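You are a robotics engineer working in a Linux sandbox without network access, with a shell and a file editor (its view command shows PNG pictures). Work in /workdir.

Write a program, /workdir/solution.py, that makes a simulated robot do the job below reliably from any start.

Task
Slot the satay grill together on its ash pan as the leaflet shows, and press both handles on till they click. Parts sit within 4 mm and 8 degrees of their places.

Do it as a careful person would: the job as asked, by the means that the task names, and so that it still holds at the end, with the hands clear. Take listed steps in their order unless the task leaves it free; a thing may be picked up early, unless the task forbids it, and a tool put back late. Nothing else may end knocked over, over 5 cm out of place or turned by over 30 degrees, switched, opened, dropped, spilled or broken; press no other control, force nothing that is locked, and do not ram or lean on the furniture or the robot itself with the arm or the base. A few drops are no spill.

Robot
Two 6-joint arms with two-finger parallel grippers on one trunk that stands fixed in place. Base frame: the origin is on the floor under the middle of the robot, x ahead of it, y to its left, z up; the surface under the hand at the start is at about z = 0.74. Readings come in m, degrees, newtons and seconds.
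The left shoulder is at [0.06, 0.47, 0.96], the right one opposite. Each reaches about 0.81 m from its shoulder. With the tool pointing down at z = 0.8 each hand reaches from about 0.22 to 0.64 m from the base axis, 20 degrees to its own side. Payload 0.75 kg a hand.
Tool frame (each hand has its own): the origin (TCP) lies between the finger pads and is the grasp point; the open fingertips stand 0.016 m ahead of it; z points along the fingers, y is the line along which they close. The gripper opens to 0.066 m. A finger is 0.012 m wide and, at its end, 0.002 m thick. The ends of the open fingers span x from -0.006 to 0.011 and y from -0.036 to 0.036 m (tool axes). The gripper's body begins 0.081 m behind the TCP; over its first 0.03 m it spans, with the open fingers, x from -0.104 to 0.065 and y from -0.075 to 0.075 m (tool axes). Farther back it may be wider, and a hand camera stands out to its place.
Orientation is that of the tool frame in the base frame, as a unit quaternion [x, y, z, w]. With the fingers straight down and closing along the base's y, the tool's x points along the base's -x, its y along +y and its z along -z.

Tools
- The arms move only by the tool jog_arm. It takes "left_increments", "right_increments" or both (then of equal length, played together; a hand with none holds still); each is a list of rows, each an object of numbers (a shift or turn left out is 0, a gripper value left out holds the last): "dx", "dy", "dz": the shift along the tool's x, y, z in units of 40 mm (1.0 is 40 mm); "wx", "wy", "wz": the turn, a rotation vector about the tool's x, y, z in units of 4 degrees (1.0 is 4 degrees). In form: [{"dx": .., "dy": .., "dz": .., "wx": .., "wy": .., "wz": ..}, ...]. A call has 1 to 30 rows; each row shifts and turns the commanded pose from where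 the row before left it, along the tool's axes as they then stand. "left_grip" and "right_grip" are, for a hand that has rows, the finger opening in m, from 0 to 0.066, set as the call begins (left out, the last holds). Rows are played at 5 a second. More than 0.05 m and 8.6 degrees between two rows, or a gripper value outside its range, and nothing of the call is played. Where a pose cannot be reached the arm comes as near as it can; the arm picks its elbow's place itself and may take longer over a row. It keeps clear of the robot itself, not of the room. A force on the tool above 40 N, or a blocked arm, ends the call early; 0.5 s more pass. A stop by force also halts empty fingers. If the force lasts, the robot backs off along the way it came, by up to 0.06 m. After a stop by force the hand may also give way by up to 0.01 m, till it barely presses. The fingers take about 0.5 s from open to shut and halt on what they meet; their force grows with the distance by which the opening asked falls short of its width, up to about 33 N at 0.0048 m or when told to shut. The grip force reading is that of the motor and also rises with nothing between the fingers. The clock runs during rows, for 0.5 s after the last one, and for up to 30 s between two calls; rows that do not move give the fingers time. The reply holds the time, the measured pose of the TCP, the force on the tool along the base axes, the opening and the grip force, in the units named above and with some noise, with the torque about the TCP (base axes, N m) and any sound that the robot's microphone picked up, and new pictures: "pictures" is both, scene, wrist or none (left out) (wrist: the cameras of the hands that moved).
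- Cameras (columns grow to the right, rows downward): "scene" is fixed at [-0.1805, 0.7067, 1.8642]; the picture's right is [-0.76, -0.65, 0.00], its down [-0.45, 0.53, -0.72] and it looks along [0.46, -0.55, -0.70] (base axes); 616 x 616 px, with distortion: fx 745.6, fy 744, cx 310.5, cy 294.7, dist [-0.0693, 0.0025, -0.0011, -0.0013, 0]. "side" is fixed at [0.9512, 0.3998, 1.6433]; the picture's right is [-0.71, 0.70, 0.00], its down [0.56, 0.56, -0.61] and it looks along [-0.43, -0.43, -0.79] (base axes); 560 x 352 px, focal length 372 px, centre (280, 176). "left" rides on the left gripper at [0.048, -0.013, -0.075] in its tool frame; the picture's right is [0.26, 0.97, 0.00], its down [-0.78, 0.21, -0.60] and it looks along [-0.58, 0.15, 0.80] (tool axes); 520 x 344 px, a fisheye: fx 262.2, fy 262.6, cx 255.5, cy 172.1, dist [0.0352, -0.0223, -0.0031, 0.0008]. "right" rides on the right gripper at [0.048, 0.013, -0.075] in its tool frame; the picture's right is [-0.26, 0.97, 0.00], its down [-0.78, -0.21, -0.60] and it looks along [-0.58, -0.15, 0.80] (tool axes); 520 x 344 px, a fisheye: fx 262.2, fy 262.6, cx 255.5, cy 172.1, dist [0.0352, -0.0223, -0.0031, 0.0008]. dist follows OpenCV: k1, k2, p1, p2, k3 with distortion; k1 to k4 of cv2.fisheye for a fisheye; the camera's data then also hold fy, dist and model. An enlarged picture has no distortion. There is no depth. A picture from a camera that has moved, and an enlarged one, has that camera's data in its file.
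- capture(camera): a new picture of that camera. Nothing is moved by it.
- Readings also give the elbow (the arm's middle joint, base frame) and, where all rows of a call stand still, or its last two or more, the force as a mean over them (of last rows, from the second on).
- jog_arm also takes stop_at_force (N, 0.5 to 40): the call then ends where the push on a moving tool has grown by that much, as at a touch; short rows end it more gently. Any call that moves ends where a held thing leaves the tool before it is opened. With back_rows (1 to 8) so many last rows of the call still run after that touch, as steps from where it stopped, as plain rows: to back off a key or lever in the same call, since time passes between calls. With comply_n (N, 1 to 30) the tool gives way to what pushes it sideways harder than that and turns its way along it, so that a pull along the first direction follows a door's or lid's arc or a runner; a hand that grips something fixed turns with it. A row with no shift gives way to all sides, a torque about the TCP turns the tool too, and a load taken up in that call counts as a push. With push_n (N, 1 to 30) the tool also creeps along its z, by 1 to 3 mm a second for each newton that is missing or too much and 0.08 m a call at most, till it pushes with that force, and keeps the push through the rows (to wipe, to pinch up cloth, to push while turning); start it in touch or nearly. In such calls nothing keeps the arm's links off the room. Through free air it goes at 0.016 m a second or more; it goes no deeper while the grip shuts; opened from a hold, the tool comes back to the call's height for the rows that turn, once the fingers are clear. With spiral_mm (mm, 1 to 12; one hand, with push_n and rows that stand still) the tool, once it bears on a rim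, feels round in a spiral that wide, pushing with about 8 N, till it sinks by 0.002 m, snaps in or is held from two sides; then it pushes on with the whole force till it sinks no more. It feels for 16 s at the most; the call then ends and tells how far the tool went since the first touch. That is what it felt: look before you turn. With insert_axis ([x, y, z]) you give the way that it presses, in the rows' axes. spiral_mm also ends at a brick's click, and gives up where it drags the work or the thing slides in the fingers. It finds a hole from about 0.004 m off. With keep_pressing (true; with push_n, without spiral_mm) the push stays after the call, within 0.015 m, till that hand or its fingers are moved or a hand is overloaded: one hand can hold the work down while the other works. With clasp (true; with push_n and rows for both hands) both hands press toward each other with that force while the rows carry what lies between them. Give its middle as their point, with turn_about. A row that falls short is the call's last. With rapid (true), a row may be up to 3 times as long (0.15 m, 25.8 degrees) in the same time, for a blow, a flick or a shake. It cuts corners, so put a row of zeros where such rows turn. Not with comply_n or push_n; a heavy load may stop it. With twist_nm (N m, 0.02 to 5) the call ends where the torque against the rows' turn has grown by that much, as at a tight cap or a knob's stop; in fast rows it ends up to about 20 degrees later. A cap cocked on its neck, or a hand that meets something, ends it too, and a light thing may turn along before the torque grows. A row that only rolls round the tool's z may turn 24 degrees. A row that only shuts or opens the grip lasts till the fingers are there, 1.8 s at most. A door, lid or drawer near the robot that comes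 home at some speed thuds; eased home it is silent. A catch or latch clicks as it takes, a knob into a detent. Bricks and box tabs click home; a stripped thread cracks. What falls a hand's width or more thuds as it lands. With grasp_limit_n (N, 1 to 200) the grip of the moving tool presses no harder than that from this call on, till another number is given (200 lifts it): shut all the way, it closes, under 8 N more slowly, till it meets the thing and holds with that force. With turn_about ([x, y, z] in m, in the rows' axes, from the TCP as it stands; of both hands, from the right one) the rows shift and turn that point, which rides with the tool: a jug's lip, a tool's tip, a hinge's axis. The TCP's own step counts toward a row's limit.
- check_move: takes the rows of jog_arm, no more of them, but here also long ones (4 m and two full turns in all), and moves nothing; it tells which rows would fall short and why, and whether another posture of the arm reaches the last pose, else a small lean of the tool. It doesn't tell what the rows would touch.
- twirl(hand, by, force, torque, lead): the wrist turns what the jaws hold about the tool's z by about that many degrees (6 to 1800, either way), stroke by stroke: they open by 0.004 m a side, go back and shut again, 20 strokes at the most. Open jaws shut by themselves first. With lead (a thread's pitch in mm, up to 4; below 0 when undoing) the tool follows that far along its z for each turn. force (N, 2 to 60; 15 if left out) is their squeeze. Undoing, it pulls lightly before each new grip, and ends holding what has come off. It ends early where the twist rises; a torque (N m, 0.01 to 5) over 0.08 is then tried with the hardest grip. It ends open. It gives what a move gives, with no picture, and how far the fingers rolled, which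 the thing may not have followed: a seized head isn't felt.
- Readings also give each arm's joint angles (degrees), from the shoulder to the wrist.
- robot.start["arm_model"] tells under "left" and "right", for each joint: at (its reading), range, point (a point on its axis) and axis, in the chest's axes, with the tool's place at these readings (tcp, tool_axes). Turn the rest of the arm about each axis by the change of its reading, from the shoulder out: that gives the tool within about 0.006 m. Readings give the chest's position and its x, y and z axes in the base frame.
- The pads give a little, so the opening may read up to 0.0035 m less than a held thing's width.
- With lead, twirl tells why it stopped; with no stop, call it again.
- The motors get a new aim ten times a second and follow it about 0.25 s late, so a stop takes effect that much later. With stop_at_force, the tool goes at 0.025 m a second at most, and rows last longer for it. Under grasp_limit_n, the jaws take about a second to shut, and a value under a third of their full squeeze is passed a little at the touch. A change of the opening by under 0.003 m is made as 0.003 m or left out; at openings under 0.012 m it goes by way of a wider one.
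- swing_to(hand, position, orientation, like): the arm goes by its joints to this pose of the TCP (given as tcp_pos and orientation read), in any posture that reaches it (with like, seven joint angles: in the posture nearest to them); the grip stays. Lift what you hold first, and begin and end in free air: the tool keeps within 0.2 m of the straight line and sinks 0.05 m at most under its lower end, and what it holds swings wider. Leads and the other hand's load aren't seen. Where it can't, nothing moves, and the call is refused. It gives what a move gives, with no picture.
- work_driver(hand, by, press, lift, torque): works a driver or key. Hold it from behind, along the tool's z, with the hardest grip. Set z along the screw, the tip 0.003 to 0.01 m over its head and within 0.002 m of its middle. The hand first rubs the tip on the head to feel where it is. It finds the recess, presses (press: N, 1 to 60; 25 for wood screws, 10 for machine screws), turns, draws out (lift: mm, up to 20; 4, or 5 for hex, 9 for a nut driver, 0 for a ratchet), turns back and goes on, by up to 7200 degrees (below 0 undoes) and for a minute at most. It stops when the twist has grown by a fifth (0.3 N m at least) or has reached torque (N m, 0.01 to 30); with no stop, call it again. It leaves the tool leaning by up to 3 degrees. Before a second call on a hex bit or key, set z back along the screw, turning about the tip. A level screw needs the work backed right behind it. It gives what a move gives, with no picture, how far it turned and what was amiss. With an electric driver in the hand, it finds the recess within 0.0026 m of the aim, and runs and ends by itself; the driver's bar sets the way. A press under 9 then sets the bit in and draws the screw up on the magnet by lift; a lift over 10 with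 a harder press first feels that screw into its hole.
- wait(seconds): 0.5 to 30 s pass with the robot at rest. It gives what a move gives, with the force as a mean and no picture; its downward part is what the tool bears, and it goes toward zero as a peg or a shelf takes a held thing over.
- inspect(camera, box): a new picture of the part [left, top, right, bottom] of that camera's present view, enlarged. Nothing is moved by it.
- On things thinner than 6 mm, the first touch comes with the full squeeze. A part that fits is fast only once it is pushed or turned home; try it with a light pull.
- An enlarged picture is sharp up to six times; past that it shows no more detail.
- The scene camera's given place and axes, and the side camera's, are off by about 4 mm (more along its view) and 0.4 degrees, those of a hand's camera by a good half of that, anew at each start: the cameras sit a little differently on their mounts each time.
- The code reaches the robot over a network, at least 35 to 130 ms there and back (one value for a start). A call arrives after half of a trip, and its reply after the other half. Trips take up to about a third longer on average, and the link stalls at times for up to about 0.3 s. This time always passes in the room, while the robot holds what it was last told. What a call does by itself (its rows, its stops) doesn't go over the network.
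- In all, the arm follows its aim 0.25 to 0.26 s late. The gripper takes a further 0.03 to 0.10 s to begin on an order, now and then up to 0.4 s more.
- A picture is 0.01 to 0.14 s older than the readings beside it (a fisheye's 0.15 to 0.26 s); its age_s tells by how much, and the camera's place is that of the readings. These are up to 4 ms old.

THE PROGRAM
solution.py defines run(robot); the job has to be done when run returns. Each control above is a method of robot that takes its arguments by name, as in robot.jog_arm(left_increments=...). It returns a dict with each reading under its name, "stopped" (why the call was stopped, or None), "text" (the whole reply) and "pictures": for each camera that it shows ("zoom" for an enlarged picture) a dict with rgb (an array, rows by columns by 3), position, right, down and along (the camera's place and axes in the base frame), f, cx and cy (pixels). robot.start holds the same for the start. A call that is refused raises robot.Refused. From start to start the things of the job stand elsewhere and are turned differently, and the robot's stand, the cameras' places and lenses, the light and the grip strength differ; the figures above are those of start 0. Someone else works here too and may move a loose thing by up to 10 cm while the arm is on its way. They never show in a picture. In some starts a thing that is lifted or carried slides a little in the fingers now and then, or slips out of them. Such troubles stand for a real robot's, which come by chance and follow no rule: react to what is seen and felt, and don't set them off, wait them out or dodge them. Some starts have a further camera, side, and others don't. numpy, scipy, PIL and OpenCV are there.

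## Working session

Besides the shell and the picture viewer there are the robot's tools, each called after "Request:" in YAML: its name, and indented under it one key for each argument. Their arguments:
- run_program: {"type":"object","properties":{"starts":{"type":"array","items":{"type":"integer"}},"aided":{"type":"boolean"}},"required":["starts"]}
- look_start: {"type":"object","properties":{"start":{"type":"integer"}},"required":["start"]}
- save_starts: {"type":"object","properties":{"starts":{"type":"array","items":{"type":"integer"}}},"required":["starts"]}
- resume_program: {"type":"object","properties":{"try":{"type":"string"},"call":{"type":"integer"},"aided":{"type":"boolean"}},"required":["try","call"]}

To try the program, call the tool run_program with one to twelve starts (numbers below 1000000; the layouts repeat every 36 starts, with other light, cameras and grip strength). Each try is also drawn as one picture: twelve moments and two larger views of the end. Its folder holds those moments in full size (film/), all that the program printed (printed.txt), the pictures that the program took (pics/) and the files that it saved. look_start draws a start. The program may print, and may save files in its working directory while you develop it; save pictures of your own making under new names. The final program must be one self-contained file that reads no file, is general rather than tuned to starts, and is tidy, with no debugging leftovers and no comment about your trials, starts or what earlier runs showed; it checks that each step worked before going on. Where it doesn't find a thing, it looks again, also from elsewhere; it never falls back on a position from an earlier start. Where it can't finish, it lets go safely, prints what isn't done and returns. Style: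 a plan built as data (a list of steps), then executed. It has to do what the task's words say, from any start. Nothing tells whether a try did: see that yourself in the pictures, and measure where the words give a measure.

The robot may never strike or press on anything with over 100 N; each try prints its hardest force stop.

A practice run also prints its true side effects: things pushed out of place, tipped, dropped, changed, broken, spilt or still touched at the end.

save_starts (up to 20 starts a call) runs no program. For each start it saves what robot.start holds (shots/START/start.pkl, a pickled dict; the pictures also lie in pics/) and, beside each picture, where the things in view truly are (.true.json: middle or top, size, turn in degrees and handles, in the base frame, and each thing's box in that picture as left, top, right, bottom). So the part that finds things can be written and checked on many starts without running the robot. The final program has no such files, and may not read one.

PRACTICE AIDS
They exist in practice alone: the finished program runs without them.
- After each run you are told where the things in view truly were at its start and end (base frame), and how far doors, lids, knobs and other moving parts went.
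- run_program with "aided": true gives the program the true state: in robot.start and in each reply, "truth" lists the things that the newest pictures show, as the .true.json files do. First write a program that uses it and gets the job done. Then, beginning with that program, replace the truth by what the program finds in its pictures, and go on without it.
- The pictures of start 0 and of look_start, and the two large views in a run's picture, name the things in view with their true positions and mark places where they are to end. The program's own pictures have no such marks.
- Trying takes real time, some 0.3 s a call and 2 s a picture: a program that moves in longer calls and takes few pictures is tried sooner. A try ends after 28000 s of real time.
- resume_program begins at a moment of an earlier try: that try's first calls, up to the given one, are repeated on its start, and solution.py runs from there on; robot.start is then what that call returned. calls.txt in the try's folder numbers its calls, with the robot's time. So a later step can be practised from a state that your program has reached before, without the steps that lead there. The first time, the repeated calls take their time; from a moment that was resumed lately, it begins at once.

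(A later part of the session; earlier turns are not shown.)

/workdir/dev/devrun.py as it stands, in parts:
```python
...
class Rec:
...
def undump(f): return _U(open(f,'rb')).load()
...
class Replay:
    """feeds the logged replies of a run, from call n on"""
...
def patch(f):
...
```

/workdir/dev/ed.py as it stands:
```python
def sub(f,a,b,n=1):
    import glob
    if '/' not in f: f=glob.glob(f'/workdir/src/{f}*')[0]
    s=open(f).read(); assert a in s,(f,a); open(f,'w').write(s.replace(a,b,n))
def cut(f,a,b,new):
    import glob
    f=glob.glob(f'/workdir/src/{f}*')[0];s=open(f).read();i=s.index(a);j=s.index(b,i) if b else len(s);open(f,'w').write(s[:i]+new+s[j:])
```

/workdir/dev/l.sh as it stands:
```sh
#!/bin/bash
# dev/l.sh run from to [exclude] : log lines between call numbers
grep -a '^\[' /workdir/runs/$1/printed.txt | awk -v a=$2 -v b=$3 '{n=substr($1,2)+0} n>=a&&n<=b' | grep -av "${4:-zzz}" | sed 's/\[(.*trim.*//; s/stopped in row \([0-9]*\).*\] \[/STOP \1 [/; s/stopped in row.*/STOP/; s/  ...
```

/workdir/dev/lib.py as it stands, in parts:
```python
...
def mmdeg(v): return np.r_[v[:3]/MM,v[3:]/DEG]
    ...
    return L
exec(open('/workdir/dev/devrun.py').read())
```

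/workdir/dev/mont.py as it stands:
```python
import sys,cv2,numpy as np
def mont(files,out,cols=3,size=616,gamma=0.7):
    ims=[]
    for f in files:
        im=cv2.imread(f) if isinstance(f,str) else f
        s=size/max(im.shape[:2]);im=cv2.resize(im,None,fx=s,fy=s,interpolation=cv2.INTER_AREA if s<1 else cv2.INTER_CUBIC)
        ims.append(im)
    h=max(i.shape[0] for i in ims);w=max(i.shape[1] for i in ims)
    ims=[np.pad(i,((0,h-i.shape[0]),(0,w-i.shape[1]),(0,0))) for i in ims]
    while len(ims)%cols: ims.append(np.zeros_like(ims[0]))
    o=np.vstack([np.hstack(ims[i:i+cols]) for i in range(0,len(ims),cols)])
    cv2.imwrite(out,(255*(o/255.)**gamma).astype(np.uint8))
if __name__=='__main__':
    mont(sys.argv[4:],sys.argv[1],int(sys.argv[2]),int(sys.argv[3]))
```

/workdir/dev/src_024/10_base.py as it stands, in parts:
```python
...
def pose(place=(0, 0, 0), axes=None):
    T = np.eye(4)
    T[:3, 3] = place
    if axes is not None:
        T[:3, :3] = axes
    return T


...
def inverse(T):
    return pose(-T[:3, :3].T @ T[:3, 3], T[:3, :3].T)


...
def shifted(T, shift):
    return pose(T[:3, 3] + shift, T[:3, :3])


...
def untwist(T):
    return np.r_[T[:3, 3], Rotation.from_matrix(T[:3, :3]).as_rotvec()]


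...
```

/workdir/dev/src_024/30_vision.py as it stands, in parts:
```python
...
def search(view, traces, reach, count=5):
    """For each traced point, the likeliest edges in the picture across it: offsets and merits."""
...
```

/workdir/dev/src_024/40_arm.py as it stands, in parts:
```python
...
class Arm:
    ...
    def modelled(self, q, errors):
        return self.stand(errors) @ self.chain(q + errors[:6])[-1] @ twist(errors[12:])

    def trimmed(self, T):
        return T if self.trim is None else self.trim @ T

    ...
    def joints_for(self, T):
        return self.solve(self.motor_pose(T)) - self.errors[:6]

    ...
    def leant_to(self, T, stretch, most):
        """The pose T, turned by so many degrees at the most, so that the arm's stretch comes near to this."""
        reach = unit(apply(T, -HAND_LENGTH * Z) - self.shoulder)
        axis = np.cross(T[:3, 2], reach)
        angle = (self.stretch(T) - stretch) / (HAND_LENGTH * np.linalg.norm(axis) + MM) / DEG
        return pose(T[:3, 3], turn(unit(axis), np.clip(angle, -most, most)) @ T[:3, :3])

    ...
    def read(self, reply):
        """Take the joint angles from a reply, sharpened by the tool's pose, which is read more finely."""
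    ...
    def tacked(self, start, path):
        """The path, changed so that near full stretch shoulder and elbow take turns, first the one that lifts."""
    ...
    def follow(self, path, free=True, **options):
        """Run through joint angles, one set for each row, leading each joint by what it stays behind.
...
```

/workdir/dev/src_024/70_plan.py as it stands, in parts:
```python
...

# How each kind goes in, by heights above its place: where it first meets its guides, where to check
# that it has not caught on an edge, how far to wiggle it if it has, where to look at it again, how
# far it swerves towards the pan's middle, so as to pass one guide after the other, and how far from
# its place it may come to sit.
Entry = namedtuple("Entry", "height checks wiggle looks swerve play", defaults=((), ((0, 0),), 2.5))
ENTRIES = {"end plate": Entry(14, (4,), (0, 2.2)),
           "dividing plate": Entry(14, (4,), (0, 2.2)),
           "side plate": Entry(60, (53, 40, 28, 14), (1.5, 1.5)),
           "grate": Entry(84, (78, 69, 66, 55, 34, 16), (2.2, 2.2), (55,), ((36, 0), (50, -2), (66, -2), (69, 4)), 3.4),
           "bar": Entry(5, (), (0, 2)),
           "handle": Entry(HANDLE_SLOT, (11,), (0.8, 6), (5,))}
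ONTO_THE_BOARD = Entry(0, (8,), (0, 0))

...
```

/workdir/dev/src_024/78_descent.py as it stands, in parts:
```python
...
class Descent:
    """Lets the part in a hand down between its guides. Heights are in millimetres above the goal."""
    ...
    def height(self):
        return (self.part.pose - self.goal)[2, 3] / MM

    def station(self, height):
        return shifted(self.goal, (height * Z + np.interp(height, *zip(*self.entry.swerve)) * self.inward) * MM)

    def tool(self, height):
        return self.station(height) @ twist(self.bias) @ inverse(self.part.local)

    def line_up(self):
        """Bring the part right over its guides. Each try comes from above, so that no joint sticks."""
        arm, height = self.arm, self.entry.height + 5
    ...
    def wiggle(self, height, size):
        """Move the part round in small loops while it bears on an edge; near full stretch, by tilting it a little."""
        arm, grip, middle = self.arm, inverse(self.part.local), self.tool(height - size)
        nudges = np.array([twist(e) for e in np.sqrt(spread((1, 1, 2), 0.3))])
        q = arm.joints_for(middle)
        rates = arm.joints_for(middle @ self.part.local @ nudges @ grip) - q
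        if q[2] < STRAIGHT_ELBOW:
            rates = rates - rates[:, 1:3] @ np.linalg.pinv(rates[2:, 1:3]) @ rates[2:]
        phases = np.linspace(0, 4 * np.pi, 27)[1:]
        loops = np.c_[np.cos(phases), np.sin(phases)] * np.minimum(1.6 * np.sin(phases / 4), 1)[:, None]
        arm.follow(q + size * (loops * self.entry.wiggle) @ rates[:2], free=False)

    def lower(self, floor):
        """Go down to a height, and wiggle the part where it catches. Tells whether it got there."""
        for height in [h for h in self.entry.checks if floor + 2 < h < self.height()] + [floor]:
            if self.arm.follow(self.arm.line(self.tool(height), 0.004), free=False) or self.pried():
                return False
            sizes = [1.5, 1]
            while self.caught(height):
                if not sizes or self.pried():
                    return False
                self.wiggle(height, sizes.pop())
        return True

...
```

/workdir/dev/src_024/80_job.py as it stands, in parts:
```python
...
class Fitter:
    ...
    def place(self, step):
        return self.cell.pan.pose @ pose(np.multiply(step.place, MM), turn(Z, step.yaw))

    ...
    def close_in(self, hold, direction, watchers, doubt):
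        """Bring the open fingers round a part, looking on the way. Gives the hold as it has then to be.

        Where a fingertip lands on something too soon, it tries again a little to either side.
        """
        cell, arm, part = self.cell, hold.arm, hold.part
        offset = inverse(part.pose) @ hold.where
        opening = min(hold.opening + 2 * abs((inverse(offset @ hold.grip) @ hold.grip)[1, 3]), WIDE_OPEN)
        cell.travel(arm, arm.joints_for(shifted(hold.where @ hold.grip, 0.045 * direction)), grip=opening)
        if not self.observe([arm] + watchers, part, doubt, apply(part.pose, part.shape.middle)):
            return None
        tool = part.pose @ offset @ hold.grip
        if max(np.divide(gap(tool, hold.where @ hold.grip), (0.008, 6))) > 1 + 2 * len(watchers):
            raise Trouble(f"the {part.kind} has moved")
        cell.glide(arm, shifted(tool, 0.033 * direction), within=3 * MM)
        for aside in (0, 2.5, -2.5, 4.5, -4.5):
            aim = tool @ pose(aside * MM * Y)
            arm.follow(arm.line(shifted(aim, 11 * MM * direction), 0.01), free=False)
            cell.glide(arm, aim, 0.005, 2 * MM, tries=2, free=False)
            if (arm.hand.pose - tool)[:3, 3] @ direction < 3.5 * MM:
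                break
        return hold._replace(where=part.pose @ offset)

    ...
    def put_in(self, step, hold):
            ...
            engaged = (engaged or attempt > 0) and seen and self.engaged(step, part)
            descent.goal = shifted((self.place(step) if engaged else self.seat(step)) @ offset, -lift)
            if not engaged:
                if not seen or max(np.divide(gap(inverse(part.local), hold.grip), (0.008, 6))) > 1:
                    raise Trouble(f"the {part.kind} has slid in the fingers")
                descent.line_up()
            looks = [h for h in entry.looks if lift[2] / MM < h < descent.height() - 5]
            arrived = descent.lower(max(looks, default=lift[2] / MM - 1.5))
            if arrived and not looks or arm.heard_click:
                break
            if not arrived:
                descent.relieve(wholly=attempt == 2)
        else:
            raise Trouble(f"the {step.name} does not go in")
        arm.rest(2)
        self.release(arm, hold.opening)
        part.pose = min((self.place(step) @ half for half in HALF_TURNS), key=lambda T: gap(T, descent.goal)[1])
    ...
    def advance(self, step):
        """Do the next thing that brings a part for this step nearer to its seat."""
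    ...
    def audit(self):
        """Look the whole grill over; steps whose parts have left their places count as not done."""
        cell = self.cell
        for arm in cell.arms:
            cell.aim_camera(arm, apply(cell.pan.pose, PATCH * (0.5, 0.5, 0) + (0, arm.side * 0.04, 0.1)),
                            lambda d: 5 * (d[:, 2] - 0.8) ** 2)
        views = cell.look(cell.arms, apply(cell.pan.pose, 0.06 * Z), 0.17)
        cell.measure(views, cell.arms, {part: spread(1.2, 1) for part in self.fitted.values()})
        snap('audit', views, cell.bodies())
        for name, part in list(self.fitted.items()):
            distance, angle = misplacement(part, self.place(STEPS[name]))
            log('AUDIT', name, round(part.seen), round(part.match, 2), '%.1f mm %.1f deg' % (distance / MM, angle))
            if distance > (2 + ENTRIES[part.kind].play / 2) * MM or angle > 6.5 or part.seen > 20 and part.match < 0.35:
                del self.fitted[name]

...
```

```bash
cd /workdir; dev/l.sh 024_start50 341 365 'travel\|aim\|glide' 150; ls runs/024_start50/o0[23]*; python3 - <<'E'
import re,glob
for f in sorted(glob.glob('runs/02[234]_start*/printed.txt')):
    t=open(f,errors='ignore').read();o=[]
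    for name in ('far side plate','near side plate','right grate','left grate'):
        m=re.search(r'STEP '+name+r'(.*?)(STEP|$)',t,re.S)
        if not m: continue
        b=m[1];w=re.findall(r'way directly \S+ (\w)#(\d+) c\S+ lean(\d+) \S+ \S+ s(\d+) n\d+\n',b)
        o.append(f"{w[0][0]}#{w[0][1]:2} l{w[0][2]:2} s{w[0][3]} d{b.count(' down '):2} ln{b.count(' line '):2}" if w else '-'*26)
    print(f[5:8],f.split('start')[1].split('/')[0].ljust(2),' | '.join(o))
E
```

```text
[341] REPLY ['STOP 14 [-15.1, -5.8, -1.8]
[346] see side plate 116 0.81 [ 3.6 -1.69 0.71 -1.72 -4.07 -0.66] 
[347] down 14 [ 4.24 -0.34 31.87 -0.82 -1.45 0.34] [-7.9, -4.6, 8.6]
[349] down 14 [ 0.34 -0.14 11.9 -0.27 -0.23 0.3 ] [-5.8, -2.7, 0.7]
[350] down 11 [ 1.08 -0.17 18. -0.38 -0.02 0.53] [-6.5, -3.3, -8.4]
[351] down 11 [ 1.77 0.8 8.08 -0.13 -0.37 0.48] [-17.0, -7.3, 0.9]
[359] see side plate 153 0.81 [ 0.84 0.07 -0.15 0.05 0.06 0.28] 
[359] PLACED far side plate 0.9 mm 0.3 deg [46.95 0.82 21.85]
[359] STEP near side plate t 348.8
[359] way directly 2.4 l#2 c0.8 lean30 at(27,56) w3/31 s559 n12 | l#0 c1.6 lean30 at(27,56) w3/31 s554 n14
[365] see side plate 91 0.94 [ 0.03 -0.06 -0.15 0.07 0.01 -0.04] 
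runs/024_start50/o0203_dividing_plate.jpg
runs/024_start50/o0209_side_plate.jpg
runs/024_start50/o0223_side_plate.jpg
runs/024_start50/o0237_side_plate.jpg
runs/024_start50/o0253_side_plate.jpg
runs/024_start50/o0265_side_plate.jpg
runs/024_start50/o0275_side_plate.jpg
runs/024_start50/o0285_side_plate.jpg
runs/024_start50/o0295_side_plate.jpg
runs/024_start50/o0306_side_plate.jpg
runs/024_start50/o0316_side_plate.jpg
runs/024_start50/o0335_side_plate.jpg
runs/024_start50/o0346_side_plate.jpg
runs/024_start50/o0359_side_plate.jpg
runs/024_start50/o0365_side_plate.jpg
runs/024_start50/o0384_side_plate.jpg
022 0  r#4  l50 s563 d 5 ln 1 | l#0  l30 s566 d 5 ln 3 | r#9  l33 s527 d 6 ln 1 | r#2  l45 s574 d 7 ln 4
022 10 r#2  l40 s545 d 7 ln 1 | l#0  l20 s550 d 8 ln 1 | r#1  l6  s560 d 7 ln 1 | r#0  l36 s559 d 9 ln 1
022 11 r#4  l50 s558 d 9 ln 5 | l#0  l30 s564 d 5 ln 3 | r#7  l33 s524 d 7 ln 2 | r#0  l45 s573 d 7 ln 1
022 15 r#0  l40 s543 d 5 ln 1 | l#0  l20 s552 d 7 ln 2 | r#1  l6  s554 d 7 ln 1 | r#0  l33 s558 d10 ln 1
022 16 r#4  l50 s563 d 5 ln 4 | l#0  l30 s558 d 5 ln 2 | r#6  l33 s528 d 6 ln 1 | r#1  l45 s575 d15 ln 0
022 3  l#6  l51 s579 d 6 ln 2 | l#0  l30 s563 d 9 ln 4 | r#7  l33 s541 d 6 ln 1 | l#9  l42 s561 d 8 ln 1
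022 39 l#6  l51 s577 d 7 ln 5 | l#0  l30 s559 d12 ln 2 | r#6  l33 s535 d 7 ln 5
022 40 r#6  l51 s580 d 7 ln 1 | l#0  l30 s570 d 6 ln 5 | r#6  l33 s536 d 8 ln 1 | l#9  l42 s566 d 8 ln 1
022 6  l#6  l51 s580 d10 ln 2 | l#0  l30 s568 d 7 ln 1 | r#6  l33 s533 d 6 ln 1 | l#8  l42 s567 d 9 ln 1
022 7  r#0  l30 s543 d 5 ln 1 | l#0  l30 s561 d 5 ln 1 | r#0  l3  s545 d 7 ln 2 | r#0  l24 s559 d 7 ln 1
023 16 r#4  l51 s562 d 8 ln 1 | l#0  l30 s561 d 5 ln 2 | r#7  l33 s527 d 6 ln 1 | r#1  l45 s575 d 9 ln 1
023 37 r#4  l50 s567 d 5 ln 5 | l#0  l30 s556 d 5 ln 2 | r#9  l33 s531 d 6 ln 2 | l#9  l36 s556 d 8 ln 5
023 38 r#4  l50 s569 d 4 ln 1 | l#0  l30 s563 d 5 ln 4 | r#8  l33 s531 d 6 ln 1 | l#9  l36 s564 d13 ln 2
023 39 l#6  l50 s575 d 7 ln 3 | l#0  l30 s557 d 5 ln 1 | r#8  l33 s534 d 6 ln 1 | l#8  l42 s559 d 9 ln 2
023 41 r#4  l50 s569 d 4 ln 1 | l#0  l30 s566 d 8 ln 1 | r#8  l33 s529 d 6 ln 2 | r#3  l45 s578 d14 ln 5
023 42 l#6  l50 s581 d15 ln 5 | l#0  l30 s566 d 5 ln 3 | r#7  l33 s533 d 7 ln 3 | l#8  l42 s565 d 8 ln 3
023 44 r#0  l30 s535 d 5 ln 1 | l#0  l30 s558 d 5 ln 2 | r#1  l0  s542 d 8 ln 1 | r#1  l24 s550 d 8 ln 2
023 45 r#4  l50 s566 d 5 ln 1 | l#0  l30 s562 d 5 ln 4 | r#7  l33 s533 d 6 ln 2 | l#9  l36 s563 d 8 ln 3
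023 48 r#4  l50 s567 d31 ln 7 | l#0  l30 s561 d12 ln 2 | r#7  l33 s531 d 8 ln 5 | l#9  l36 s563 d 9 ln 2
023 49 r#4  l50 s570 d 4 ln 1 | l#0  l29 s558 d 5 ln 1 | r#8  l27 s545 d 6 ln 3 | l#8  l36 s559 d 8 ln 1
023 50 r#4  l50 s565 d 8 ln 5 | l#0  l30 s554 d 5 ln 1 | r#9  l27 s542 d 6 ln 1 | r#1  l45 s577 d 7 ln 2
023 53 r#4  l50 s564 d21 ln 6 | l#0  l30 s557 d 8 ln 1 | r#9  l23 s548 d 6 ln 1 | r#0  l45 s578 d14 ln 2
024 16 r#4  l50 s565 d10 ln 1 | l#0  l30 s565 d 6 ln 2 | r#6  l33 s527 d 6 ln 1 | r#0  l45 s574 d44 ln 9
024 18 r#4  l50 s567 d 5 ln 1 | l#0  l30 s561 d 5 ln 5 | r#9  l33 s531 d 9 ln 5 | r#0  l45 s579 d 8 ln 2
024 19 r#4  l50 s570 d 7 ln 3 | l#0  l30 s555 d 5 ln 1 | r#8  l32 s533 d 6 ln 1 | l#8  l36 s556 d 8 ln 1
024 20 r#4  l50 s567 d 5 ln 1 | l#0  l30 s566 d 5 ln 3 | r#10 l27 s558 d 5 ln 1 | l#9  l36 s565 d 8 ln 1
024 21 r#0  l40 s565 d11 ln 1 | r#0  l30 s493 d 6 ln 1 | r#0  l9  s560 d 8 ln 5 | r#0  l33 s568 d 7 ln 3
024 22 r#4  l50 s570 d 4 ln 2 | r#0  l40 s506 d 5 ln 1 | r#7  l33 s498 d 6 ln 1 | r#1  l45 s569 d11 ln 2
024 23 r#4  l50 s567 d 5 ln 1 | l#0  l30 s565 d 5 ln 1 | r#8  l32 s528 d 7 ln 2 | r#0  l45 s576 d 9 ln 1
024 37 r#4  l50 s565 d 6 ln 1 | l#0  l30 s555 d 7 ln 3 | r#6  l33 s530 d 6 ln 3 | l#8  l36 s556 d19 ln 4
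024 45 r#4  l50 s568 d 5 ln 5 | l#0  l30 s562 d 5 ln 3 | r#7  l33 s533 d 7 ln 2 | l#8  l36 s563 d 8 ln 1
024 50 r#4  l50 s565 d43 ln 7 | l#0  l30 s554 d 5 ln 1 | r#9  l27 s542 d 6 ln 1 | r#0  l45 s577 d 9 ln 1
024 52 r#4  l50 s564 d 9 ln 1 | l#0  l30 s563 d 5 ln 2 | r#8  l33 s528 d 6 ln 1 | r#1  l45 s577 d 9 ln 1
024 53 r#4  l50 s564 d 9 ln 2 | l#0  l30 s557 d 6 ln 1 | r#8  l24 s547 d 6 ln 5 | r#0  l45 s576 d16 ln 8
```

```bash
cd /workdir; python3 - <<'E'
import sys;sys.path.insert(0,'dev')
from ed import *
cut('78','''    def station(self, height):''','''    def tool(self''','''    def station(self, height):
        """Where the part is to be at a height. Near full stretch it swerves by leaning a little."""
        plain, grip = shifted(self.goal, height * MM * Z), inverse(self.part.local)
        T = shifted(plain, np.interp(height, *zip(*self.entry.swerve)) * MM * self.inward)
        stretch = self.arm.stretch(plain @ grip)
        return pose(T[:3, 3], (self.arm.leant_to(T @ grip, stretch, 0.9 * (stretch > EASY_REACH)) @ self.part.local)[:3, :3])

''')
sub('78','''        """Move the part round in small loops while it bears on an edge; near full stretch, by tilting it a little."""''',
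'''        """Move the part in small loops round its line while it bears on an edge; near full stretch, by tilting it."""''')
cut('78','''        loops = np.c_[np.cos''','''    def lower''','''        drift = (self.part.pose - self.station(height))[:2, 3] @ self.goal[:2, :2] / MM
        loops = size * np.c_[np.cos(phases), np.sin(phases)] * self.entry.wiggle - np.clip(0.7 * drift, -2.5, 2.5)
        arm.follow(q + np.minimum(1.6 * np.sin(phases / 4), 1)[:, None] * loops @ rates[:2], free=False)

''')
sub('80','''angle > 6.5 or part.seen > 20 and part.match < 0.35:''','''angle > 6.5 or gone:''')
sub('80','''            if distance > (2 + ENTRIES''','''            gone = part.kind in ("bar", "handle") and part.seen > 20 and part.match < 0.35
            if distance > (2 + ENTRIES''')
sub('80','''            if arrived and not looks or arm.heard_click:''','''            if arrived and not looks or arm.heard_click or descent.height() < entry.drop:''')
cut('70','''# How each kind goes in''','''ONTO_THE_BOARD''','''# How each kind goes in, by heights above its place: where it first meets its guides, where to check
# that it has not caught on an edge, how far to wiggle it if it has, where to look at it again, how
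# far it swerves towards the pan's middle, so as to pass one guide after the other, how far from
# its place it may come to sit, and from where it slides home by itself.
Entry = namedtuple("Entry", "height checks wiggle looks swerve play drop", defaults=((), ((0, 0),), 2.5, -np.inf))
ENTRIES = {"end plate": Entry(14, (4,), (0, 2.2)),
           "dividing plate": Entry(14, (4,), (0, 2.2)),
           "side plate": Entry(60, (53, 40, 28, 14), (1.5, 1.5)),
           "grate": Entry(84, (78, 69, 66, 55, 34, 16), (2.2, 2.2), (55,), ((36, 0), (50, -2), (66, -2), (69, 4)), 3.4, 10),
           "bar": Entry(5, (), (0, 2)),
           "handle": Entry(HANDLE_SLOT, (11,), (0.8, 6), (5,))}
''')
E
dev/l.sh 024_start53 528 680 'travel\|aim\|line\|down' 150; ls runs/024_start53/o0[56]* | tr '\n' ' ' | sed 's/runs.024_start53.//g'
```

```text
[531] see bar 43 0.7 [-0.27 0.74 -0.7 0.82 0.27 0.26] 
[531] PLACED inner left bar 1.2 mm 0.9 deg [ 0.33 35.04 84.3 ]
[531] STEP outer left bar t 805.1
[531] way hand_to_hand 3.9 r#2 c0.5 lean17 at(35,19) w8/36 s421 n7 | l#158 c0.1 lean40 at(-39,18) w8/30 s458 n1 | l#0 c0.8 lean40 at(-39,18) w8/36 s51
[536] see bar 10 0.6 [ 0.65 8.7 3.84 0.59 -5.95 9.47] 
[536] TROUBLE the bar has moved
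[536] way hand_to_hand 4.0 r#2 c0.5 lean16 at(-33,19) w8/36 s402 n9 | l#49 c0.1 lean48 at(40,17) w8/30 s483 n1 | l#1 c0.9 lean48 at(40,17) w8/36 s498 
[541] see bar 31 0.99 [ 0.22 -0.11 -0.65 0.72 -0.13 -0.12] 
[542] glide right 1 miss 2.39 mm 0.32 deg 
[544] glide right 1 miss 1.13 mm 0.32 deg 
[545] grasp right bar 0.0 [-0.49 -0.02 -0.52 0.05 -0.13 0.17]
[547] LOST bar
[565] hunt bar 0.84 [174] 79 0.98 [ 444.35 -275.15 753.98]
[565] TROUBLE the right hand does not get hold of the bar
[565] way hand_to_hand 4.0 r#2 c0.5 lean16 at(-33,19) w8/36 s502 n10 | l#49 c0.1 lean48 at(40,17) w8/30 s483 n1 | l#1 c0.9 lean48 at(40,17) w8/36 s499
[570] see bar 20 0.97 [ 0.1 -0.17 -0.41 0.29 -0.44 -0.47] 
[571] glide right 1 miss 1.07 mm 0.41 deg 
[573] glide right 1 miss 0.91 mm 0.39 deg 
[574] grasp right bar 7.0 [-0.39 -0.87 0.2 0.2 -0.29 0.26]
[575] way hand_to_hand 3.6 l#0 c0.1 lean48 at(40,17) w8/30 s483 n1 | l#1 c0.9 lean48 at(40,17) w8/36 s499 n27
[583] see bar 25 0.77 [ 0.38 -0.06 -0.81 -0.22 0.39 -0.02] 
[584] glide left 1 miss 2.33 mm 0.22 deg 
[586] glide left 1 miss 0.68 mm 0.06 deg 
[587] grasp left bar 7.0 [ 0.33 0.02 0.64 -0.01 0.01 -0.06]
[589] way directly 0.8 l#1 c0.8 lean48 at(41,17) w8/36 s498 n1
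[599] see bar 45 0.84 [ 0.38 -0.15 1.37 0.6 -0.1 -0.11] 
[609] see bar 53 0.74 [-0.89 0.83 -0.51 1.28 0.15 -0.22] 
[609] PLACED outer left bar 1.3 mm 1.3 deg [ 0.99 71.24 84.49]
[609] STEP inner right bar t 946.5
[609] way directly 0.8 r#2 c0.4 lean17 at(21,19) w8/36 s435 n4 | r#1 c0.4 lean24 at(21,19) w8/36 s554 n5
[615] see bar 7 0.78 [-1.1 -0.72 -0.21 -0.02 0.63 -0.75] 
[616] glide right 1 miss 1.52 mm 0.54 deg 
[619] glide right 2 miss 2.48 mm 0.49 deg 
[620] grasp right bar 0.0 [ 2.23 -1.78 -0.46 0.58 0.3 -0.05]
[622] LOST bar
[640] hunt bar 0.87 [151] 101 0.75 [ 579.68 -467.19 744. ]
[643] closer [180] 118 0.77 [ 579.68 -467.19 744. ]
[643] TROUBLE the right hand does not get hold of the bar
[643] way directly 0.9 r#2 c0.4 lean10 at(-33,19) w8/36 s412 n7 | r#0 c0.5 lean16 at(-33,19) w8/36 s560 n12
[648] see bar 21 0.71 [ 1.22 -1.17 -0.35 -0.07 -0.49 1.73] 
[649] glide right 1 miss 1.26 mm 0.23 deg 
[651] glide right 1 miss 1.48 mm 0.35 deg 
[652] grasp right bar 7.199999999999999 [-1.07 0.4 -1.49 0.14 -0.39 0.16]
[653] way directly 0.4 r#0 c0.4 lean16 at(-31,18) w8/36 s560 n1
[661] see bar 38 0.82 [ 0.01 -0.28 1.78 0.39 0.83 0.08] 
[672] see bar 39 0.78 [ 0.11 0.07 -0.47 2.67 0.1 -0.27] 
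[672] PLACED inner right bar 0.5 mm 2.7 deg [ 0.13 -35.98 84.53]
[672] STEP outer right bar t 1020.5
[672] way directly 5.4 r#2 c4.4 lean8 at(-16,19) w8/13 s556 n54 | r#0 c1.0 lean8 at(-16,19) w8/22 s566 n65
[678] see bar 16 0.79 [-0.57 0.5 -0.16 0.02 -0.12 -0.09] 
[679] glide right 1 miss 0.92 mm 0.15 deg 
o0504_bar.jpg o0518_bar.jpg o0531_bar.jpg o0536_bar.jpg o0541_bar.jpg o0565_stock.jpg o0570_bar.jpg o0583_bar.jpg o0599_bar.jpg o0609_bar.jpg o0615_bar.jpg o0643_stock.jpg o0648_bar.jpg o0661_bar.jpg o0672_bar.jpg o0678_bar.jpg o0690_bar.jpg 
```

```bash
cd /workdir; python3 -c "
import cv2,numpy as np
I=[cv2.imread(f'runs/024_start53/o0{n}_bar.jpg') for n in (536,541,615)]
w=max(i.shape[1] for i in I);I=[np.pad(i,((0,0),(0,w-i.shape[1]),(0,0))) for i in I]
im=np.vstack(I);print(im.shape);s=1100/max(im.shape);cv2.imwrite('v/a.jpg',cv2.resize(im,None,fx=s,fy=s,interpolation=cv2.INTER_AREA))"; grep -a '^\[\(536\|541\|570\|615\|648\) .*see' runs/024_start53/printed.txt | sed 's/.*\] \[(/(/'; grep -a 'hunt bar' runs/024_start53/printed.txt | head -5
```

```text
(1950, 1950, 3)
(5, 0.44), (0, 0.0), (0, 0.0)] trim [-0.61  0.54  0.2 ]
(4, 0.29), (16, 0.29), (11, 0.41)] trim [0.3  0.39 0.15]
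(5, 0.56), (0, 0.0), (12, 0.4)] trim [-0.55 -0.11  0.21]
(5, 0.64), (0, 0.0), (0, 0.0)] trim [-0.24 -0.75  0.25]
(0, 0.0), (13, 0.1), (5, 0.27)] trim [-0.41  0.02  0.05]
[60 113s]   hunt bar 0.9 [210] 99 0.96 [ 449.19 -191.91  753.98]
[60 117s]   hunt bar 0.88 [221] 102 0.97 [ 449.33 -268.14  753.99]
[60 120s]   hunt bar 0.85 [175] 79 0.99 [ 449.55 -344.05  753.99]
[60 123s]   hunt bar 0.8 [159] 84 0.92 [ 346.17 -255.09  751.17]
[60 124s]   hunt bar 0.63 [106] 56 0.97 [ 581.98 -456.43  752.83]
```

View /workdir/v/a.jpg

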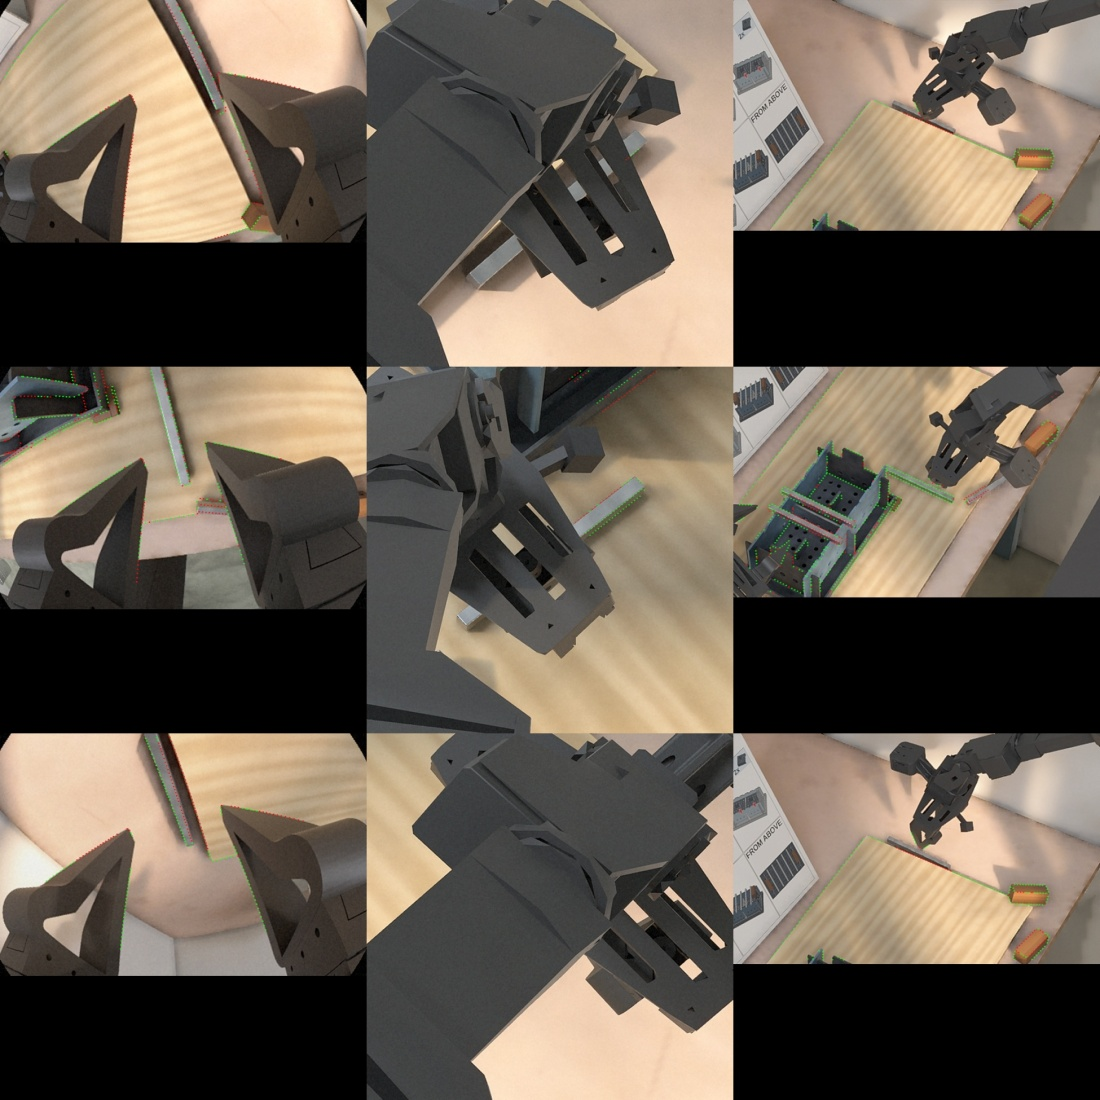

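```bash
cd /workdir; python3 - <<'E'
import sys;sys.path.insert(0,'dev')
from ed import *
sub('80','''> 1 + 2 * len(watchers):
            raise''','''> 1 + 2 * len(watchers):
            if part.kind in HOOKS and not watchers:
                return None
            raise''')
sub('80','''looking on the way. Gives the hold as it has then to be.

        Where''','''looking on the way.

        Gives the hold as it has then to be, or None if the part has to be sought anew.
        Where''')
E
cat > dev/t28.py <<'E'
import sys;sys.path.insert(0,'/workdir/dev')
import lib
from lib import *
lib.snap=lib.dump=lambda *a:None
R=Replay('024_start16',405);Rec(R);f=undump('/workdir/runs/024_start16/state_405.pkl');patch(f)
fo=Arm.follow
def follow(s,path,**k):
    if s.held:
        P=np.array([(s.trimmed(s.modelled(q,s.errors))@s.held.local)[:3,3]/MM for q in s.tacked(s.joints,path)])-f.place(PLAN[6])[:3,3]/MM
        print('   path',len(P),(s.held.pose-f.place(PLAN[6]))[:3,3]/MM,'max',P.max(0),'min',P.min(0),'end',P[-1])
    return fo(s,path,**k)
Arm.follow=follow
lo=Descent.lower
def lower(s,fl):
    for h in (89,78,69,66,55,34,16,0): print(h,s.arm.joints_for(s.tool(h)),mmdeg(untwist(inverse(s.goal)@s.station(h))))
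    Descent.lower=lo;return lo(s,fl)
Descent.lower=lower
R.L=R.L[:430]
try: f.advance(PLAN[6])
except SystemExit as e: print(e)
E
python3 dev/t28.py | cut -c1-150 | tr -s ' '
```

```text
[0 0s] way directly 5.6 r#0 c5.6 lean45 at(-12,50) w4/25 s574 n1
 path 26 [-125.59 -128.45 97.3 ] max [ -0.94 -4.75 164.74] min [-126.29 -125.95 95.91] end [-0.94 -4.75 98.68]
[1 0s] travel right 26 err [ 0.1 -1.21 2.21 0.27 -1.82 -0.61]
[2 0s] aim left 4.904501775163107 31 [-0.14 0.12 0.1 ]
[3 0s] travel left 10 err [-0. -0.17 -0.17 -0.62 0.01 0.69]
[8 1s] see grate 100 0.86 [-0.06 -0.03 0. -0.11 -0.04 -0.15] [(48, 0.9), (268, 0.85), (125, 0.76), (151, 0.84)] trim [ 0.68 -0.12 0.21] [ 0.22 -
 path 16 [ 0.47 -5.42 100.11] max [ 0.35 -4.27 111.59] min [-1.3 -5.34 89. ] end [-1.3 -4.27 89. ]
[9 1s] line [-0.46 -1.34 0.31 -0.52 -0.03 -0.37]
 path 6 [ 0.04 -4.73 89.3 ] max [-0.98 -4.27 96. ] min [-1.3 -4.38 89. ] end [-1.3 -4.27 89. ]
[10 1s] line [ 2.54 -2.62 -6.4 -0.87 -0.91 -0.55]
 path 9 [ 1.28 -1.78 82.56] max [ 0.58 -2.44 98.58] min [-3.12 -6.03 85.08] end [-3.12 -6.03 91.58]
[11 1s] line [ 1.84 -3.28 -8.67 -1.35 -1.11 -0.34]
 path 10 [ 1.91 -2.49 80.29] max [ 1.04 -3.06 102.08] min [-5.39 -7.29 82.89] end [-5.39 -7.29 95.08]
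[12 1s] line [ 0.52 -4.21 -8.26 -1.24 -1.26 -0.47]
 path 18 [ 2.85 -3.82 80.7 ] max [ 1.51 -4.27 110.76] min [-8.32 -7.63 83.64] end [-8.32 -7.63 98.41]
[13 1s] line [ 2.71 -6.65 4.79 -1.72 -1.62 -0.29]
89 [ 37.29 54.65 41.42 37.75 63.27 -63.68] [-3.99 -0. 89. 0.43 0.39 0.43]
78 [ 37.29 55.14 42.59 38.28 61.99 -64.87] [-3.99 -0. 78. 0.43 0.38 0.43]
69 [ 37.28 55.61 43.41 38.72 61. -65.81] [-3.99 -0. 69. 0.44 0.38 0.44]
66 [ 37.84 55.57 44.36 39.1 58.88 -66.07] [ 2.01 0.01 66. -0.22 -0.19 -0.22]
55 [ 37.84 56.25 45.16 39.67 57.75 -67.2 ] [ 2.01 0.01 55. -0.23 -0.19 -0.22]
34 [ 37.66 57.83 46.07 40.66 56.37 -69.26] [ 0. 0. 34. 0. -0. 0.]
16 [ 37.66 59.33 46.64 41.58 54.84 -70.93] [ 0. 0. 16. 0. -0. 0.]
0 [ 37.66 60.82 46.85 42.39 53.6 -72.35] [ 0. 0. 0. 0. -0. 0.]
 path 15 [ 5.39 -1.55 93.72] max [ 4.56 -1.79 101.87] min [-12.99 -9.52 85.54] end [-12.99 -9.52 85.54]
[14 1s] down 78 [-1.14 -7.06 95.72 -1.38 -1.22 0.17] [-7.4, -6.5, -4.0]
 path 29 [ 5.78 -1.49 95.72] max [ -1.41 -4. 102.27] min [-17.68 -13.74 83.47] end [-12.99 -9.52 84.54]
replay ends at 420
```

```bash
cd /workdir; cp -r src dev/src_025
```

```text
(no output)
```

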